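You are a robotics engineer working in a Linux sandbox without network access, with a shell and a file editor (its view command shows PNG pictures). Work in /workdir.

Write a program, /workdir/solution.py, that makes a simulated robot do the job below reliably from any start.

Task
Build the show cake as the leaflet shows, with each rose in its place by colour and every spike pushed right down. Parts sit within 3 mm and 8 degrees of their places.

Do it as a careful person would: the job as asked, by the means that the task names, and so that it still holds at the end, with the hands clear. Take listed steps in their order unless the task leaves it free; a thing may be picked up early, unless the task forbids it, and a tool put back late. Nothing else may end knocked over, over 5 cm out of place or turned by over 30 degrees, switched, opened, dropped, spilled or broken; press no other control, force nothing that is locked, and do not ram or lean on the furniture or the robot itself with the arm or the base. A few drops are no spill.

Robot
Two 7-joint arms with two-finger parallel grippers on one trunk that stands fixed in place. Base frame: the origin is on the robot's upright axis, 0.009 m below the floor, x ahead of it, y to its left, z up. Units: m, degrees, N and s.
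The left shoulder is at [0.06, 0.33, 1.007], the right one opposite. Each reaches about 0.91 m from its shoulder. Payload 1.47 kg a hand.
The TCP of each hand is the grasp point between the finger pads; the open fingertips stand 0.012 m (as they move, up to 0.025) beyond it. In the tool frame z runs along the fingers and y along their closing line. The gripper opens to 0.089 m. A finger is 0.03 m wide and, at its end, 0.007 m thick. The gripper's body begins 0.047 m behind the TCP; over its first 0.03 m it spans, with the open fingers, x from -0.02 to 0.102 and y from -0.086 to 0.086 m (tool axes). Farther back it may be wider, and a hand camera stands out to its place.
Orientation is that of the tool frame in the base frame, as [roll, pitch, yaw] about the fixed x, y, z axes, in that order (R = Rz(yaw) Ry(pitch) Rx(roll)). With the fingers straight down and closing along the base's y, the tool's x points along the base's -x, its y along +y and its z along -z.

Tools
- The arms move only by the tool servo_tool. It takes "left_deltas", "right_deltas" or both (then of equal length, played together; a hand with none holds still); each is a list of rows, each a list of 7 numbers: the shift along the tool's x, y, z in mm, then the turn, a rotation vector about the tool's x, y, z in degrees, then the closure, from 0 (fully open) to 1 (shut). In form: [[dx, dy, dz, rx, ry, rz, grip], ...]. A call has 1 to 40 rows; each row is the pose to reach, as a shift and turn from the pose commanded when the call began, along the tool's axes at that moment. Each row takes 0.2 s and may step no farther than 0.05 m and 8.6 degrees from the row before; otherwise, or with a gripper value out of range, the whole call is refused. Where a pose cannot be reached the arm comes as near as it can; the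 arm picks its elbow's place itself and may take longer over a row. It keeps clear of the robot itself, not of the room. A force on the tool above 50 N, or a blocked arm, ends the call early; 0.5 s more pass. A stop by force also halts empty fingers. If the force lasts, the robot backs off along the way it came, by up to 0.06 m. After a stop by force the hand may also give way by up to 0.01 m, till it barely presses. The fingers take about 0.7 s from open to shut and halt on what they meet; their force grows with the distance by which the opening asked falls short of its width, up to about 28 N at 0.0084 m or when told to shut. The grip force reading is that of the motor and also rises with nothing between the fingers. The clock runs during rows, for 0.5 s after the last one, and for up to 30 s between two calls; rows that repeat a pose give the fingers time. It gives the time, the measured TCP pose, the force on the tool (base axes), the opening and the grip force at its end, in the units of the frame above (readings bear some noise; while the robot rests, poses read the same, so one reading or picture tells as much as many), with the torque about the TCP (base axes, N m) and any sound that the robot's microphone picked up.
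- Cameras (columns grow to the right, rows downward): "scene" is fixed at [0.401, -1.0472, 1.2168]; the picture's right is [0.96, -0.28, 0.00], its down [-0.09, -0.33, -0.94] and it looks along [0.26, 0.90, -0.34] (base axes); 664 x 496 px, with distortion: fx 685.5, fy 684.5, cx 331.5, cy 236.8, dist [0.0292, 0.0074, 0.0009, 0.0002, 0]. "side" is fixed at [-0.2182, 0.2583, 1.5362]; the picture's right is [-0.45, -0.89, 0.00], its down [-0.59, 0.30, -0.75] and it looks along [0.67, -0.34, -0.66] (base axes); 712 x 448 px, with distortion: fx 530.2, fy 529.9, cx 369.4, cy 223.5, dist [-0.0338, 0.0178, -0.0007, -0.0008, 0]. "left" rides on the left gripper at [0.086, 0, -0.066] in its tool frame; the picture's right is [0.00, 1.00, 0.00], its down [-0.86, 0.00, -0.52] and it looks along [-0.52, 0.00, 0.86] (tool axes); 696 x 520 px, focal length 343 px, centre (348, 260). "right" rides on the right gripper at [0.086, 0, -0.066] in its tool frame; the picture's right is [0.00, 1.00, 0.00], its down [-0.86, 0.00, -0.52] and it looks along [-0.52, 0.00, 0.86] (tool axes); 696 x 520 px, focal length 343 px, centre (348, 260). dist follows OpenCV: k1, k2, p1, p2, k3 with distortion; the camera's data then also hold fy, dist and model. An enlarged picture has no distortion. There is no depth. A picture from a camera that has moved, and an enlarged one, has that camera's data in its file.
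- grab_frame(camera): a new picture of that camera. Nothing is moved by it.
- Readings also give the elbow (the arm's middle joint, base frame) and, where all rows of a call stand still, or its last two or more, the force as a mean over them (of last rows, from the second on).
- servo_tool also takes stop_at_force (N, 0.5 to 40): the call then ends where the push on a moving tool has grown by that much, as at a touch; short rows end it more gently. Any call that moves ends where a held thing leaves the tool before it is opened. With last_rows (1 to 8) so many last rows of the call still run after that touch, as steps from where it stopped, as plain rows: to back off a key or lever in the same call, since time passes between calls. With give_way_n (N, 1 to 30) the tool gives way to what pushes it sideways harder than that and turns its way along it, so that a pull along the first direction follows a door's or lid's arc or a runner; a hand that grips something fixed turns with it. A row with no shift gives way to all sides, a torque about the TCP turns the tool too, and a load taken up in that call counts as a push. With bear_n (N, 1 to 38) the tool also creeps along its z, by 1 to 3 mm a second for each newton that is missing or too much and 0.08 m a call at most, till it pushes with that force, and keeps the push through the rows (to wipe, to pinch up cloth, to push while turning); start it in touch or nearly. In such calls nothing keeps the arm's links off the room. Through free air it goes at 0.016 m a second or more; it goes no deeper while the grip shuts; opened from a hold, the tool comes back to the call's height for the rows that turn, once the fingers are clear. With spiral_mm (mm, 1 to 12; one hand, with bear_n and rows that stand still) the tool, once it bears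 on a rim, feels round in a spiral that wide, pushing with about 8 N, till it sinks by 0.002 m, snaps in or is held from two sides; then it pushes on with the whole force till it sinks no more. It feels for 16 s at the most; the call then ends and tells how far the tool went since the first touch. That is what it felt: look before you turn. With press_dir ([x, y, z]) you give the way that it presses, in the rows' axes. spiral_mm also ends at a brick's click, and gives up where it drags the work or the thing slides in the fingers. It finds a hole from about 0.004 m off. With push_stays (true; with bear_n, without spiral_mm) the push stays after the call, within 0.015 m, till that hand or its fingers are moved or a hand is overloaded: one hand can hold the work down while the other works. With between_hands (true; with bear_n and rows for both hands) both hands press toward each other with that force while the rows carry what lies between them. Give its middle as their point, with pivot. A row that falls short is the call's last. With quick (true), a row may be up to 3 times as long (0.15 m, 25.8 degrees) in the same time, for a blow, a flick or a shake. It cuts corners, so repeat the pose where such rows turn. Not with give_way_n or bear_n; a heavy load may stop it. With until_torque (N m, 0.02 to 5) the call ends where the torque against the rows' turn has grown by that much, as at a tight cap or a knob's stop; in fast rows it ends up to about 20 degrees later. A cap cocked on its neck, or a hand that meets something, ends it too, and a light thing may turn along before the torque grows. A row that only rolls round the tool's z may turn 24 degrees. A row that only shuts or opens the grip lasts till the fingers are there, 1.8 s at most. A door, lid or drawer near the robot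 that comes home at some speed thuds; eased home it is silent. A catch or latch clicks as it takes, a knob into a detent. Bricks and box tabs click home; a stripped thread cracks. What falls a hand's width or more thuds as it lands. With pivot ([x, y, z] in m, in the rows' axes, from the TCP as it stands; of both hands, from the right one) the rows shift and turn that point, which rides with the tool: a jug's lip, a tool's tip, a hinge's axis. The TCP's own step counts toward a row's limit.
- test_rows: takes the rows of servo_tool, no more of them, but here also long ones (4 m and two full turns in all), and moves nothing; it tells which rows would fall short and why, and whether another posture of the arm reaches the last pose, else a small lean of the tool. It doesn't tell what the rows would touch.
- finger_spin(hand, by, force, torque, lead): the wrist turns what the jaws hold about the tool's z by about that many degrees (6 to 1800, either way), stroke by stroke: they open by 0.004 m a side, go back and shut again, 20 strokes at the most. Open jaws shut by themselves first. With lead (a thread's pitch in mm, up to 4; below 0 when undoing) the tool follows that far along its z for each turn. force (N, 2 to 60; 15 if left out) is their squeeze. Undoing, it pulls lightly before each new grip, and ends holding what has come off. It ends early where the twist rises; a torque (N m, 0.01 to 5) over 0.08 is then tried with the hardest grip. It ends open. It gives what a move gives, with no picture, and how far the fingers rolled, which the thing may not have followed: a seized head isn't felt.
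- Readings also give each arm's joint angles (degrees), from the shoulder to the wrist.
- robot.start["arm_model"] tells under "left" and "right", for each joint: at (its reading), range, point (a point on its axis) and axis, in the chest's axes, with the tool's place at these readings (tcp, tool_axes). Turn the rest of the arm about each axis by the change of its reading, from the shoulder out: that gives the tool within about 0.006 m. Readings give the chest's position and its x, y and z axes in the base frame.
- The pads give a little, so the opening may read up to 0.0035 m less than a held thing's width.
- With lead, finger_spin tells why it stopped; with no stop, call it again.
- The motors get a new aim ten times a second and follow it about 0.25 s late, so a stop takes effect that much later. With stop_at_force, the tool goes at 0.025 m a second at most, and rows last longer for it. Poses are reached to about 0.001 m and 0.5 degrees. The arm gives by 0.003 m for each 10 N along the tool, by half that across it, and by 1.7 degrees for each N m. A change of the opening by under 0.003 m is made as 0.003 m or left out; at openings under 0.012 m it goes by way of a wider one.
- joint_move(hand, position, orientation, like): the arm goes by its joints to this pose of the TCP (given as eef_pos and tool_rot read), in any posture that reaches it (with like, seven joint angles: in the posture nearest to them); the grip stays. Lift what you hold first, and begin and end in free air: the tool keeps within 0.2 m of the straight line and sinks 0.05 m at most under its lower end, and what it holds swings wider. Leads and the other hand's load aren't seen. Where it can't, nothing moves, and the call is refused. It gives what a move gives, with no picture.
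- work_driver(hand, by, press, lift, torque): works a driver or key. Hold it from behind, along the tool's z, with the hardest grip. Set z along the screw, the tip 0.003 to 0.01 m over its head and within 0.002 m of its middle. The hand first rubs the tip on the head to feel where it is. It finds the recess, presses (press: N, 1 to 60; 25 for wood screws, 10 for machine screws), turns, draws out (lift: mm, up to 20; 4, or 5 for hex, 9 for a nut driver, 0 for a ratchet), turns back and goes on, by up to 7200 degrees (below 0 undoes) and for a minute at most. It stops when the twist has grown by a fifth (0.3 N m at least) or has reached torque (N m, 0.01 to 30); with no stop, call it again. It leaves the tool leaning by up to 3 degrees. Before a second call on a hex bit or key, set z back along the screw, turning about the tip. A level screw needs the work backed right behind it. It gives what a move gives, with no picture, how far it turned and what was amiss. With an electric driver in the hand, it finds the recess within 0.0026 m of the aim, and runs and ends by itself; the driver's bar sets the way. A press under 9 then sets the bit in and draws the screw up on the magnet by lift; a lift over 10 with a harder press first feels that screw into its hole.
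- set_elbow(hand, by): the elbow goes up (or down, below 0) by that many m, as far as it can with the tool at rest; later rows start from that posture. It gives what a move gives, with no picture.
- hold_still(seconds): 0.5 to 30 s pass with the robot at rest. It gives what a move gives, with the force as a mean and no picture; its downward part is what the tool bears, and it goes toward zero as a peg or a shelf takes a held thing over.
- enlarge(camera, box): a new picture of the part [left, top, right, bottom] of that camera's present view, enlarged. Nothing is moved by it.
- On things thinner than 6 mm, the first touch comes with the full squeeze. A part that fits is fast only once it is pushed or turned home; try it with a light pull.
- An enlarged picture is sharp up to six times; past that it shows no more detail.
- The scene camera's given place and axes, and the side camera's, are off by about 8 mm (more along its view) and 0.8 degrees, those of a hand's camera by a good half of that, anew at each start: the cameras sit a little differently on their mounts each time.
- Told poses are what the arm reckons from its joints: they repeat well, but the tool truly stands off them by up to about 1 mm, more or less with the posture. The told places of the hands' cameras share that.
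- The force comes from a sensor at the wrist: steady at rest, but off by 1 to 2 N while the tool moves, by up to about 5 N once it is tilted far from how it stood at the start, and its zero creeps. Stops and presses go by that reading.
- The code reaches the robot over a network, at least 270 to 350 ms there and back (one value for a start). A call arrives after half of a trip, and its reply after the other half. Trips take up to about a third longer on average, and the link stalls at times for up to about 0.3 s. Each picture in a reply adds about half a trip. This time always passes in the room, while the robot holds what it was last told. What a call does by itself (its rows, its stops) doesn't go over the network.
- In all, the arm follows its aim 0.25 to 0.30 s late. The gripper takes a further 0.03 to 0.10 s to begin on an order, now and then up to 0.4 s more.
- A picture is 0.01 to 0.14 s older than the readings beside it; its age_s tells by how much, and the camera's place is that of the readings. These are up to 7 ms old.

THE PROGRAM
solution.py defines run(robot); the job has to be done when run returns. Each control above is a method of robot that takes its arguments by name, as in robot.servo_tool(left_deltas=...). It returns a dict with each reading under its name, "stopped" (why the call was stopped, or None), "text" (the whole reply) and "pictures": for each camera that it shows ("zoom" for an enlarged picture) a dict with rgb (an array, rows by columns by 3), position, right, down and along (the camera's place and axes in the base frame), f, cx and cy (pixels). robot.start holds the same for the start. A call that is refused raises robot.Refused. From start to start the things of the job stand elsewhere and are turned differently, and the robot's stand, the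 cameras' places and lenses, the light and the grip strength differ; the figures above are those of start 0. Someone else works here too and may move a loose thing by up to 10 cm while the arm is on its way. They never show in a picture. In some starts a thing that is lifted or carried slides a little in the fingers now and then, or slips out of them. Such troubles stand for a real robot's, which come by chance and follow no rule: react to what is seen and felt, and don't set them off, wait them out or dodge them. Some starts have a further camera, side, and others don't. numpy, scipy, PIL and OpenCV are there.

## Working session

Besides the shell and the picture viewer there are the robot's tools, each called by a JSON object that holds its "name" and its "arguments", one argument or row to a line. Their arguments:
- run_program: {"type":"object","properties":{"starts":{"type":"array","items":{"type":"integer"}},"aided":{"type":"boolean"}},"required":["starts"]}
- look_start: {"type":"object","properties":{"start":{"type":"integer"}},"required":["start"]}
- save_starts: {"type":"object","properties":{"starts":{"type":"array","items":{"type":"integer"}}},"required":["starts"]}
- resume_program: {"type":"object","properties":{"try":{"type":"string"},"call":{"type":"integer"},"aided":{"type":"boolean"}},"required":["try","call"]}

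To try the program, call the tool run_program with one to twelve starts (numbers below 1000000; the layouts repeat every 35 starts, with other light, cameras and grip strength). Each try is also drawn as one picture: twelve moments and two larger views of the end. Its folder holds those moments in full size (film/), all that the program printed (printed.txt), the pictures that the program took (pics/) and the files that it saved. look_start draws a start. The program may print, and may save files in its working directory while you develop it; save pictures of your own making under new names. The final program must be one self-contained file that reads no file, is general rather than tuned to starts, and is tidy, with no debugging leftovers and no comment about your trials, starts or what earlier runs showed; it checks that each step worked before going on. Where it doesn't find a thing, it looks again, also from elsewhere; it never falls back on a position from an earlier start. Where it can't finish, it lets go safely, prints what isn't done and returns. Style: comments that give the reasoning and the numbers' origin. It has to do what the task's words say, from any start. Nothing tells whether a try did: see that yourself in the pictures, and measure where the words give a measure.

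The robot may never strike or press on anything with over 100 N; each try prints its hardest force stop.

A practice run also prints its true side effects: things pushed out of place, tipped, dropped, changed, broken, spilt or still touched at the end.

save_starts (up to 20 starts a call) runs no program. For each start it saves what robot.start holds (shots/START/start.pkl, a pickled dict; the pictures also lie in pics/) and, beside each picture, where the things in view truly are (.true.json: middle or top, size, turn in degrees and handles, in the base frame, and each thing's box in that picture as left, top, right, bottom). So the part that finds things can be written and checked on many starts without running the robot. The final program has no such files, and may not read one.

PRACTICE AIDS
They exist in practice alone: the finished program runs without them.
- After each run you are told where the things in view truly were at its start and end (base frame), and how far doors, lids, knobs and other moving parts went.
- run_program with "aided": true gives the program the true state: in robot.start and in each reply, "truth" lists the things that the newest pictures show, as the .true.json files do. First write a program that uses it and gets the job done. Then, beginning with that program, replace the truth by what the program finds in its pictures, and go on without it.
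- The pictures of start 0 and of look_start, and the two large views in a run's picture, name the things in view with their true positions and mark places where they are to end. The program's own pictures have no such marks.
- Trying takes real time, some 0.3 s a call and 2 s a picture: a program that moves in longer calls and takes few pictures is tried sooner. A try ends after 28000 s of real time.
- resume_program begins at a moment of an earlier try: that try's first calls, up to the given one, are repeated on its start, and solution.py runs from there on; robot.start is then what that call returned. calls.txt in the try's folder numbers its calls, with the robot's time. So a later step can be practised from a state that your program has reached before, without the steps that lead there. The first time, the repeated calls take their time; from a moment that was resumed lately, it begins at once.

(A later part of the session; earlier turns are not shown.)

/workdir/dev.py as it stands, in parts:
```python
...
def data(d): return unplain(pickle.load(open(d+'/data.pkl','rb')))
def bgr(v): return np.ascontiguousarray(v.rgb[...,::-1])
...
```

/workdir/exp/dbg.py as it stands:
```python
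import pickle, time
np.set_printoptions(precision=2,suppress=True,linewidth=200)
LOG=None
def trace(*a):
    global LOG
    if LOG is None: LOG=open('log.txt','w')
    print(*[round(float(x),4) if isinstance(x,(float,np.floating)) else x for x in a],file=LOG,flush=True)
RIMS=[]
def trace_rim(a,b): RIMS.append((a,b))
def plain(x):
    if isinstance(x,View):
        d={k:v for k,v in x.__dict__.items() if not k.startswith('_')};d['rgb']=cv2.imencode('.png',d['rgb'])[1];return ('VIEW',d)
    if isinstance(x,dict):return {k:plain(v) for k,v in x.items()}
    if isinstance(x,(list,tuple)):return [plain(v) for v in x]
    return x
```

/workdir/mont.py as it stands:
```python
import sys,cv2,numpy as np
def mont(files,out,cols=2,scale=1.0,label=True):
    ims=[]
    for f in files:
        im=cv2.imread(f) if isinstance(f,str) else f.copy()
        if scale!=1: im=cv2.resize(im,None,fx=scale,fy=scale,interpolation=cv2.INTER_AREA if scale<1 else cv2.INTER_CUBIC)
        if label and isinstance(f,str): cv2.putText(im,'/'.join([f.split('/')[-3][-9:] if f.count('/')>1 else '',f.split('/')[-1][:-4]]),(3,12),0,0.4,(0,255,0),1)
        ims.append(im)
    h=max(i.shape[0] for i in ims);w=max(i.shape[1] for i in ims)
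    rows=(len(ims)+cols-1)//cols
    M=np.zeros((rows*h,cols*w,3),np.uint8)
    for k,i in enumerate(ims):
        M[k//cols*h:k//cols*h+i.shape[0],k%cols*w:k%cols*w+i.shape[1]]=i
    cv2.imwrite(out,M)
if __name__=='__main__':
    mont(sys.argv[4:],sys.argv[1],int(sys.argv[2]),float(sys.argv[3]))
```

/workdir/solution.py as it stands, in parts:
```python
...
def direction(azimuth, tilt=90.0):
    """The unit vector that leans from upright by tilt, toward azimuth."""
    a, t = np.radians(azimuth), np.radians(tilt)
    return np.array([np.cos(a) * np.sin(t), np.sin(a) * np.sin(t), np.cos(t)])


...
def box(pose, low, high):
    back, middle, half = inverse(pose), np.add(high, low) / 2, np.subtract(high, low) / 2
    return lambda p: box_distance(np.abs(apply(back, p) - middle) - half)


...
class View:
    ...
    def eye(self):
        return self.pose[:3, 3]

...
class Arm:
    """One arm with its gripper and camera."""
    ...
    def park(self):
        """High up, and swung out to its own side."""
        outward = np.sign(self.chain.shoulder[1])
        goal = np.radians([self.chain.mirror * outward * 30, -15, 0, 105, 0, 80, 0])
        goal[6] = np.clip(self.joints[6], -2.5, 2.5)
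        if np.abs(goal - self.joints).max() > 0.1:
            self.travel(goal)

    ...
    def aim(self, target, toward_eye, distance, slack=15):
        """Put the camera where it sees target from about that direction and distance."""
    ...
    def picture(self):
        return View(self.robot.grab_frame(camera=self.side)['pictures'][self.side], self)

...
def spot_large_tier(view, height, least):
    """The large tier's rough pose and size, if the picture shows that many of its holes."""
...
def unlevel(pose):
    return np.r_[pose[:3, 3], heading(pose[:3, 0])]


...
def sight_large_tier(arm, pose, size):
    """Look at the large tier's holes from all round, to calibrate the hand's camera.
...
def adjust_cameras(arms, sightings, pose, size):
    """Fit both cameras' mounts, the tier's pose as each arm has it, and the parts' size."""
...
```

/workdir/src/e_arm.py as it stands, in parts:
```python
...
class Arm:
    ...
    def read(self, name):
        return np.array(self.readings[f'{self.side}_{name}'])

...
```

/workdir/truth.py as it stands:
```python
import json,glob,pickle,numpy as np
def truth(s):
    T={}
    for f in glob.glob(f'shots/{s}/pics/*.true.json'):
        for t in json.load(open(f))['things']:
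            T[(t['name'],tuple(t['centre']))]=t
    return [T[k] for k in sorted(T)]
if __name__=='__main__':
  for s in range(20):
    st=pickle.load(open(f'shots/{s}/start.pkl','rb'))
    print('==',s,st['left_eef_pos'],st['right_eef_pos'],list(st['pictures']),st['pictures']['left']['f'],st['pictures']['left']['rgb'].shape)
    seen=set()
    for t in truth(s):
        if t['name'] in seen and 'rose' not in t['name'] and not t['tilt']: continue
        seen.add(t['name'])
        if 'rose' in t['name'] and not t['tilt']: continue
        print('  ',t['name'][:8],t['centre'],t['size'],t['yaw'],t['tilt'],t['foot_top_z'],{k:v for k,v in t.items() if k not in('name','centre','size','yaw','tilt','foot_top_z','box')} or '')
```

View /workdir/start0/pics/000_scene.png

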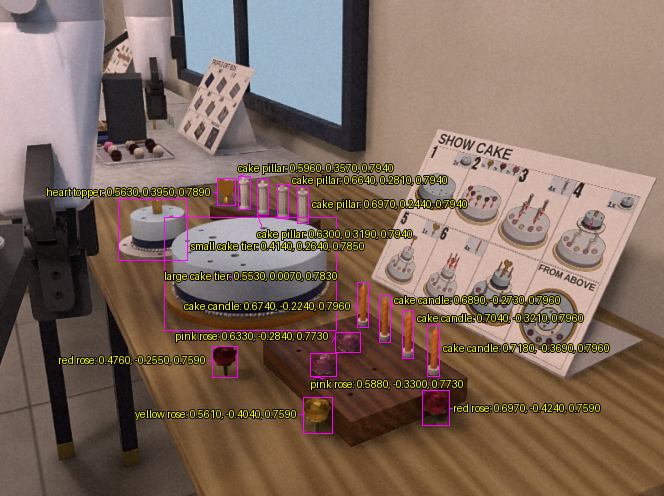

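View /workdir/start0/pics/000_side.png

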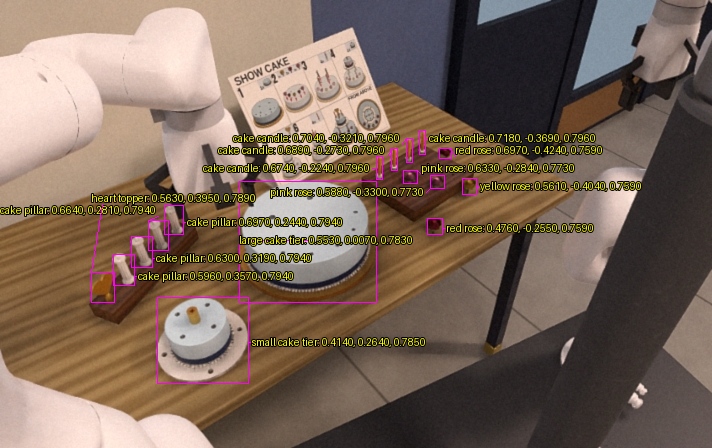

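```bash
cd /workdir && cat > /tmp/t.py <<'E'
from truth import *
for s in range(20):
    T=truth(s)
    g=lambda n:[t for t in T if n in t['name']]
    f=lambda t:'(%.2f,%.2f)'%tuple(t['centre'][:2])
    lg=g('large')[0]
    print(s,'L',f(lg),int(lg['yaw']),'S',[f(t) for t in g('small')],'H',[f(t) for t in g('heart')],'P',len(g('pillar')),f(g('pillar')[-1]),'C',len(g('candle')),f(g('candle')[0]),f(g('candle')[-1]),'tilted other:',[(t['name'],t['tilt']) for t in T if t['tilt'] and 'rose' not in t['name']])
    print('     roses',[(t['name'][0],f(t),int(t['tilt']),int(1000*(t['foot_top_z'][0]-lg['foot_top_z'][0]))) for t in g('rose')])
E
python3 -c "exec(open('/tmp/t.py').read())" | sed "s/'//g"
python3 -c "
from dev import *
D=data('runs/007_start47');print(D['s'],D['pose'])
mont([bgr(v) for v in D['side']],'v/a.png',3,.8)"
```

```text
0 L (0.55,0.01) -75 S [(0.41,0.26)] H [(0.56,0.40)] P 4 (0.70,0.24) C 4 (0.67,-0.22) (0.72,-0.37) tilted other: []
     roses [(p, (0.59,-0.33), 0, 13), (p, (0.63,-0.28), 0, 13), (r, (0.48,-0.26), 0, 0), (r, (0.70,-0.42), 0, 0), (y, (0.56,-0.40), 0, 0)]
1 L (0.57,0.11) -87 S [(0.40,0.42)] H [(0.51,0.52)] P 4 (0.61,0.36) C 4 (0.69,-0.08) (0.70,-0.22) tilted other: []
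     roses [(p, (0.59,-0.17), 0, 12), (p, (0.64,-0.13), 0, 12), (r, (0.46,-0.14), 0, 0), (r, (0.65,-0.18), 0, 12), (y, (0.54,-0.32), 0, 0)]
2 L (0.58,-0.18) -88 S [(0.50,0.16)] H [(0.65,0.23)] P 4 (0.71,0.05) C 4 (0.47,-0.40) (0.51,-0.54) tilted other: []
     roses [(p, (0.39,-0.49), 0, 12), (p, (0.43,-0.45), 0, 12), (r, (0.32,-0.43), 62, -15), (r, (0.65,-0.47), 62, -17), (y, (0.40,-0.55), 0, 12)]
3 L (0.56,-0.11) -100 S [(0.50,0.19)] H [(0.68,0.34)] P 4 (0.68,0.29) C 4 (0.59,-0.52) (0.62,-0.37) tilted other: []
     roses [(p, (0.37,-0.38), 0, 0), (p, (0.55,-0.40), 0, 14), (r, (0.40,-0.36), 90, -7), (r, (0.54,-0.47), 0, 14), (y, (0.48,-0.56), 0, 0)]
4 L (0.53,0.01) 11 S [(0.50,0.33)] H [(0.68,0.43)] P 4 (0.74,0.24) C 4 (0.61,-0.22) (0.63,-0.36) tilted other: []
     roses [(p, (0.43,-0.34), 0, 0), (p, (0.56,-0.27), 0, 13), (r, (0.43,-0.27), 0, 0), (r, (0.60,-0.52), 90, -4), (y, (0.53,-0.47), 0, 0)]
5 L (0.52,0.01) -94 S [(0.51,0.32)] H [(0.71,0.41)] P 4 (0.73,0.20) C 4 (0.59,-0.24) (0.65,-0.39) tilted other: []
     roses [(p, (0.35,-0.29), 0, 0), (p, (0.55,-0.30), 0, 14), (r, (0.39,-0.17), 0, 0), (r, (0.57,-0.36), 0, 14), (y, (0.49,-0.45), 1, 0)]
6 L (0.51,-0.06) -77 S [(0.41,0.34)] H [(0.60,0.35)] P 4 (0.74,0.21) C 4 (0.72,-0.44) (0.76,-0.29) tilted other: []
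     roses [(p, (0.63,-0.33), 0, 13), (p, (0.71,-0.24), 3, 12), (r, (0.60,-0.26), 1, 0), (r, (0.68,-0.38), 0, 13), (y, (0.48,-0.41), 1, 0)]
7 L (0.48,-0.14) -105 S [(0.56,0.15)] H [(0.74,0.22)] P 4 (0.74,0.17) C 4 (0.62,-0.51) (0.62,-0.36) tilted other: []
     roses [(p, (0.51,-0.44), 0, 13), (p, (0.56,-0.41), 0, 13), (r, (0.50,-0.59), 0, 0), (r, (0.51,-0.38), 0, 13), (y, (0.33,-0.54), 1, 0)]
8 L (0.58,-0.03) -67 S [(0.37,0.26)] H [(0.53,0.39)] P 4 (0.53,0.34) C 4 (0.65,-0.23) (0.69,-0.37) tilted other: []
     roses [(p, (0.56,-0.33), 0, 12), (p, (0.72,-0.27), 0, 0), (r, (0.55,-0.27), 0, 12), (r, (0.67,-0.44), 62, -15), (y, (0.63,-0.44), 0, 0)]
9 L (0.58,0.02) -85 S [(0.45,0.32)] H [(0.67,0.46)] P 4 (0.66,0.40) C 4 (0.61,-0.38) (0.62,-0.22) tilted other: []
     roses [(p, (0.44,-0.30), 61, -18), (p, (0.56,-0.27), 0, 13), (r, (0.39,-0.13), 180, 0), (r, (0.56,-0.33), 0, 13), (y, (0.50,-0.52), 61, -18)]
10 L (0.55,0.03) -91 S [(0.53,0.29)] H [(0.72,0.42)] P 4 (0.74,0.22) C 4 (0.64,-0.33) (0.65,-0.18) tilted other: []
     roses [(p, (0.54,-0.25), 0, 13), (p, (0.59,-0.22), 0, 13), (r, (0.54,-0.19), 0, 13), (r, (0.61,-0.41), 0, 0), (y, (0.46,-0.37), 0, 0)]
11 L (0.57,0.05) -79 S [(0.49,0.41)] H [(0.68,0.46)] P 4 (0.77,0.30) C 4 (0.67,-0.16) (0.67,-0.31) tilted other: []
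     roses [(p, (0.47,-0.26), 62, -15), (p, (0.61,-0.21), 0, 13), (r, (0.39,-0.18), 138, -7), (r, (0.64,-0.36), 1, 0), (y, (0.45,-0.37), 1, 0)]
12 L (0.44,-0.03) -93 S [(0.40,0.23)] H [(0.58,0.36)] P 4 (0.57,0.32) C 4 (0.45,-0.41) (0.46,-0.26) tilted other: []
     roses [(p, (0.34,-0.32), 0, 14), (p, (0.58,-0.32), 61, -17), (r, (0.35,-0.26), 0, 14), (r, (0.39,-0.36), 0, 14), (y, (0.33,-0.38), 0, 14)]
13 L (0.50,-0.06) -98 S [(0.41,0.24)] H [(0.59,0.38)] P 4 (0.62,0.16) C 4 (0.49,-0.47) (0.57,-0.33) tilted other: []
     roses [(p, (0.43,-0.34), 0, 13), (p, (0.57,-0.43), 0, 0), (r, (0.47,-0.39), 0, 13), (r, (0.53,-0.26), 6, 11), (y, (0.40,-0.39), 0, 13)]
14 L (0.52,-0.02) -82 S [(0.41,0.27)] H [(0.66,0.45)] P 4 (0.68,0.24) C 4 (0.70,-0.22) (0.72,-0.38) tilted other: []
     roses [(p, (0.41,-0.36), 61, -15), (p, (0.65,-0.28), 0, 14), (r, (0.39,-0.23), 61, -14), (r, (0.66,-0.34), 0, 14), (y, (0.45,-0.41), 61, -16)]
15 L (0.55,-0.06) -82 S [(0.40,0.29)] H [(0.58,0.38)] P 4 (0.70,0.21) C 4 (0.70,-0.48) (0.76,-0.33) tilted other: []
     roses [(p, (0.51,-0.39), 61, -18), (p, (0.69,-0.35), 0, 13), (r, (0.50,-0.21), 90, -2), (r, (0.67,-0.41), 0, 13), (y, (0.57,-0.60), 138, -7)]
16 L (0.57,-0.01) -101 S [(0.49,0.33)] H [(0.66,0.35)] P 4 (0.68,0.16) C 4 (0.55,-0.30) (0.56,-0.44) tilted other: []
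     roses [(p, (0.35,-0.28), 1, 0), (p, (0.51,-0.21), 1, 0), (r, (0.34,-0.20), 0, 0), (r, (0.51,-0.40), 0, 12), (y, (0.35,-0.37), 0, 0)]
17 L (0.50,-0.26) -104 S [(0.46,0.06)] H [(0.66,0.13)] P 4 (0.65,0.08) C 4 (0.49,-0.50) (0.52,-0.65) tilted other: []
     roses [(p, (0.27,-0.59), 61, -17), (p, (0.44,-0.55), 0, 14), (r, (0.32,-0.40), 62, -15), (r, (0.46,-0.61), 0, 14), (y, (0.28,-0.63), 62, -18)]
18 L (0.53,-0.05) -161 S [(0.50,0.27)] H [(0.64,0.38)] P 4 (0.77,0.24) C 4 (0.73,-0.23) (0.82,-0.34) tilted other: []
     roses [(p, (0.49,-0.33), 1, 0), (p, (0.71,-0.29), 0, 13), (r, (0.50,-0.27), 0, 0), (r, (0.75,-0.34), 0, 13), (y, (0.54,-0.43), 0, 0)]
19 L (0.44,-0.18) -96 S [(0.44,0.08)] H [(0.67,0.16)] P 4 (0.70,-0.03) C 4 (0.50,-0.59) (0.51,-0.44) tilted other: []
     roses [(p, (0.40,-0.51), 0, 13), (p, (0.45,-0.48), 0, 13), (r, (0.28,-0.40), 61, -13), (r, (0.44,-0.73), 90, -4), (y, (0.25,-0.53), 90, -4)]
1.014931603713543 [[-0.05  1.    0.    0.44]
 [-1.   -0.05  0.   -0.03]
 [ 0.    0.    1.    0.73]
 [ 0.    0.    0.    1.  ]]
```

View /workdir/v/a.png

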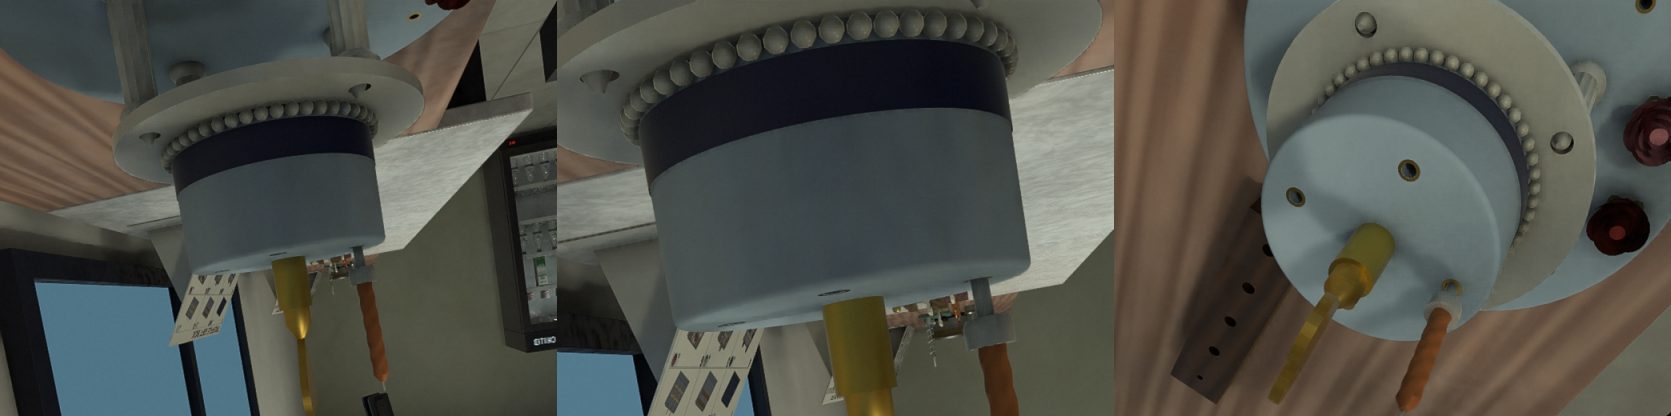

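```bash
cd /workdir && python3 -c "
from dev import *
for k,d in enumerate(['runs/005_start0','runs/005_start15']):
    D=data(d)
    print([(t['name'],t['tilt'],len(vs)) for t,vs in D['close']])
    mont([bgr(v) for t,vs in D['close'] for v in vs if v],f'v/c{k}.png',6,.42)
    mont([bgr(v) for s in D['survey'].values() for v in s],f'v/s{k}.png',3,.8)
"
```

```text
[('cake pillar', 0, 3), ('heart topper', 0, 3), ('small cake tier', 0, 3), ('pink rose', 0, 3), ('red rose', 0, 3), ('yellow rose', 0, 3), ('red rose', 0, 3), ('pink rose', 0, 3), ('cake candle', 0, 3)]
[('cake pillar', 0, 3), ('heart topper', 0, 3), ('small cake tier', 0, 3), ('pink rose', 61, 3), ('red rose', 90, 3), ('yellow rose', 138, 3), ('red rose', 0, 3), ('pink rose', 0, 3), ('cake candle', 0, 3)]
```

View /workdir/v/c1.png

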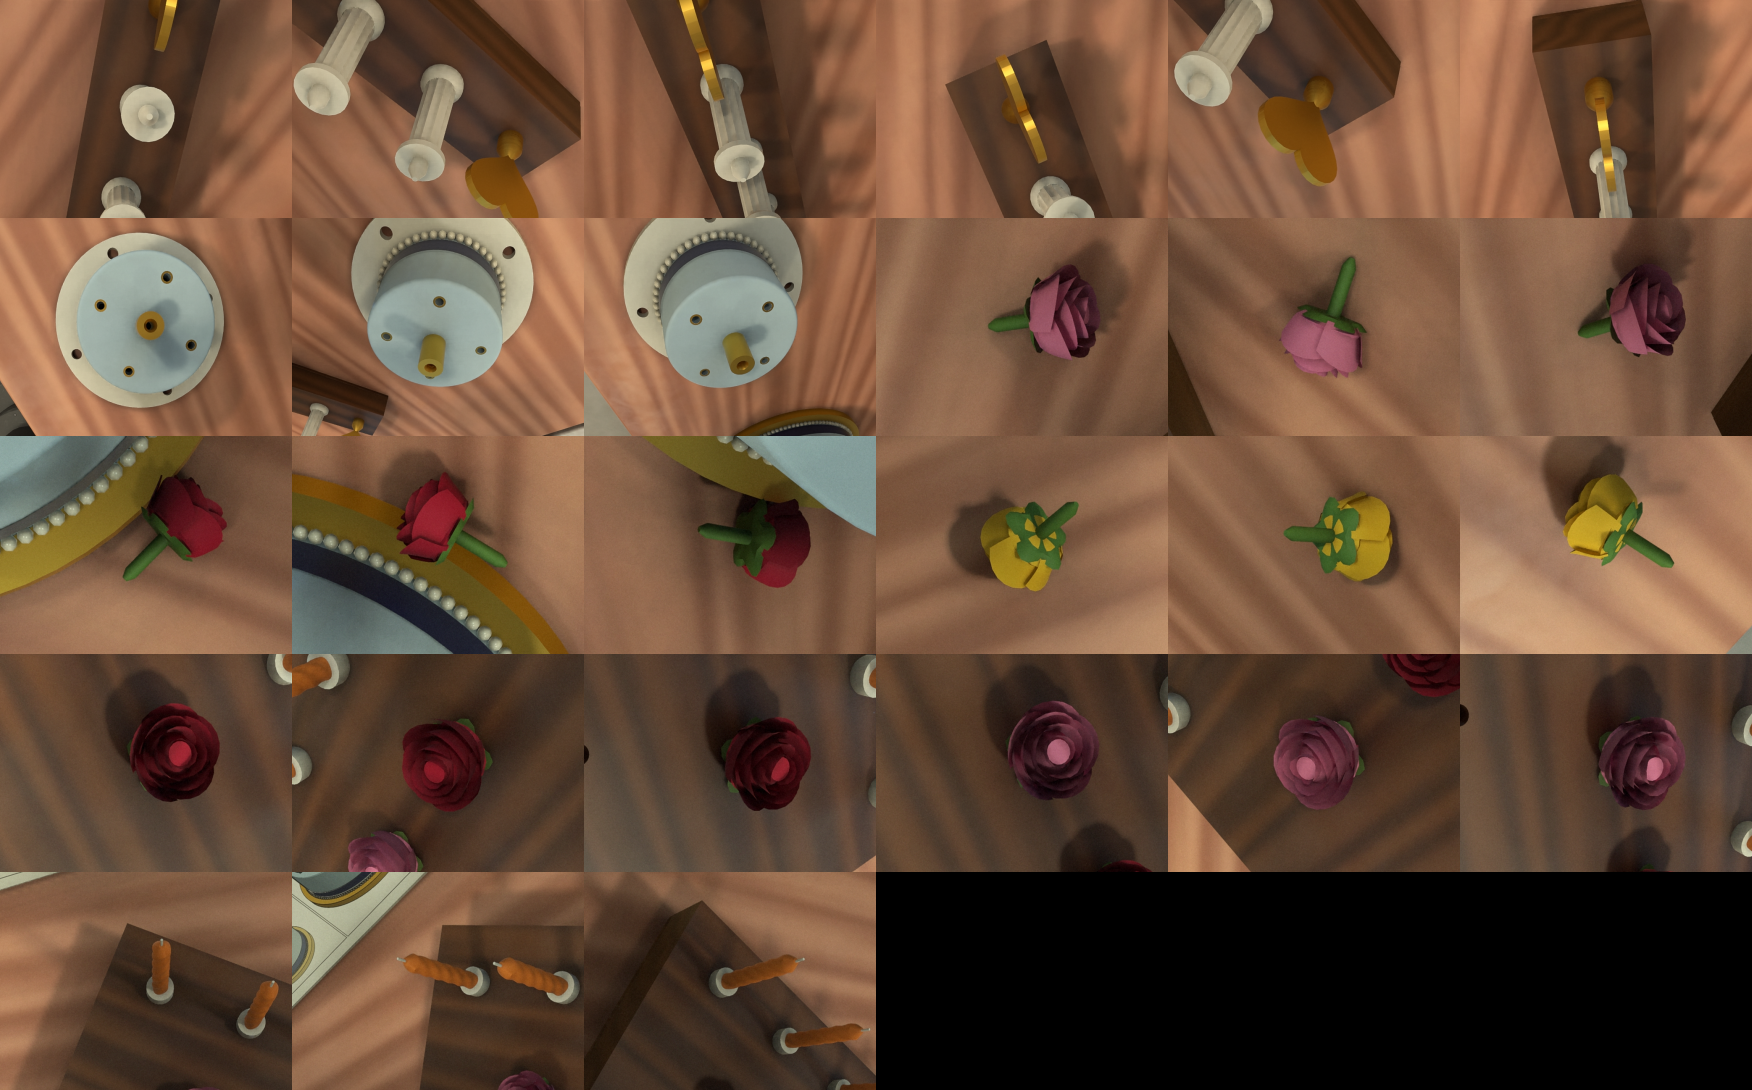

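View /workdir/v/s1.png

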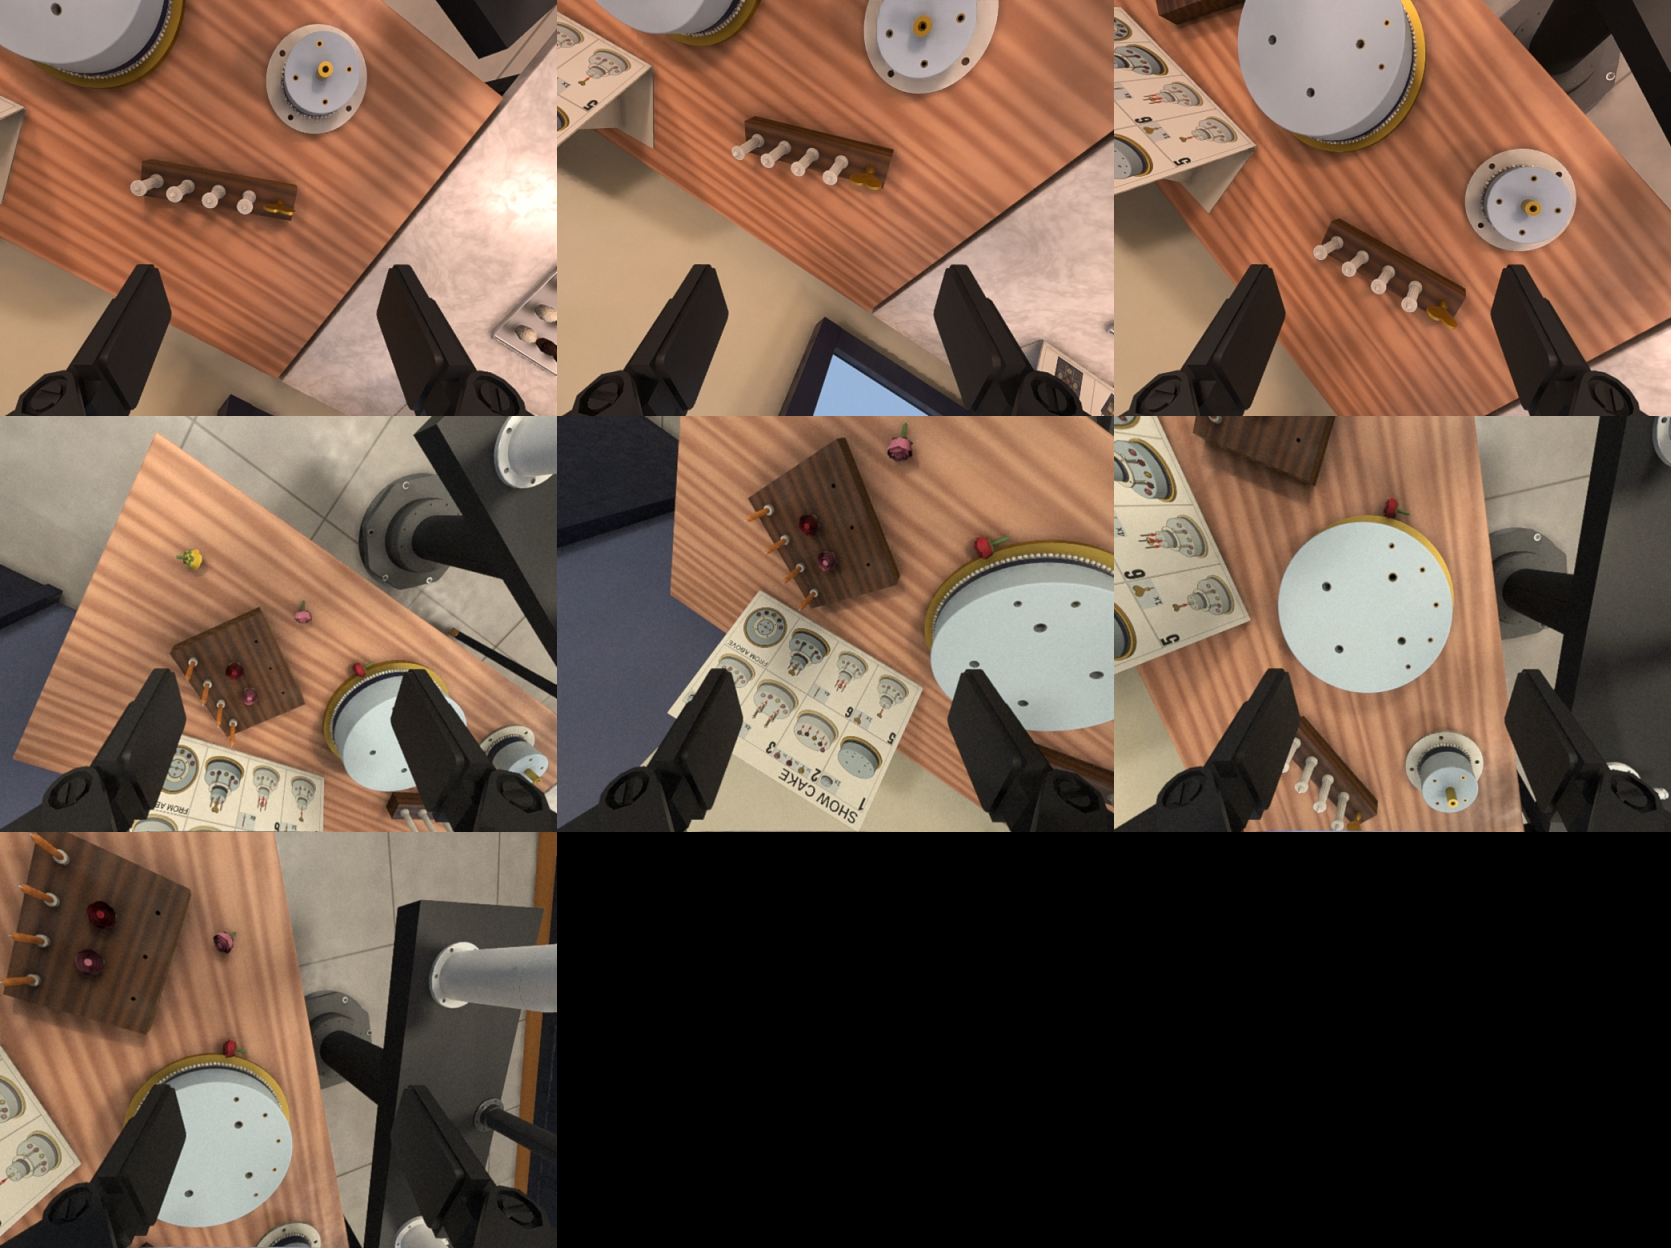

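```bash
cd /workdir && cat > exp/e6.py <<'E'
def run(robot):
    readings=dict(robot.start)
    obst=[box(np.eye(4),(0.15,-1,0),(1.2,1,.97))]
    L,R=Arm(robot,'left',readings,lambda:obst),Arm(robot,'right',readings,lambda:obst)
    L.other,R.other=R,L
    D={'survey':[],'start':{k:v for k,v in robot.start.items() if k!='pictures'},'mount':{a.side:a.mount for a in(L,R)}}
    for a,ys in ((R,(-.1,-.35,-.6)),(L,(.4,.15))):
        a.other.park()
        for i,y in enumerate(ys):
            for x in (.42,.66)[::1-2*(i%2)]:
                try:a.aim(np.array([x,y,.74]),direction(180,15),.46,8)
                except Setback as e: trace(e);continue
                v=a.picture();v.side=a.side;D['survey'].append(v)
    found=[spot_large_tier(v,.82,7) for v in D['survey']]
    trace('found',[f and (unlevel(f[0]),f[1]) for f in found])
    pose,s=[f for f in found if f][0]
    obst[:]=[box(np.eye(4),(0.15,-1,0),(1.2,1,pose[2,3]+.12)),box(np.eye(4),(pose[0,3]+.12,-1,0),(1.2,1,pose[2,3]+.3))]
    S=[]
    for a in (L,R):
        a.other.park(); S.append(sight_large_tier(a,pose,s)[0])
    pose,s,sp=adjust_cameras((L,R),S,pose,s)
    D['cal']={a.side:list({id(v):v for v,_,_ in x}.values()) for a,x in zip((L,R),S)}
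    for v in D['survey']: v.pose=v.told@(L if v.side=='left' else R).mount_error
    D.update(pose=pose,s=s,err={a.side:a.mount_error for a in (L,R)})
    print(sum(map(bool,found)),[len(x) for x in S],round(sp,2),readings['time'])
    pickle.dump(plain(D),open('data.pkl','wb'))
E
cat src/[a-f]_*.py exp/dbg.py exp/e6.py > solution.py; df -h . | tail -1
```

```text
/dev/vda        252G  1.7G   80G   3% /
```

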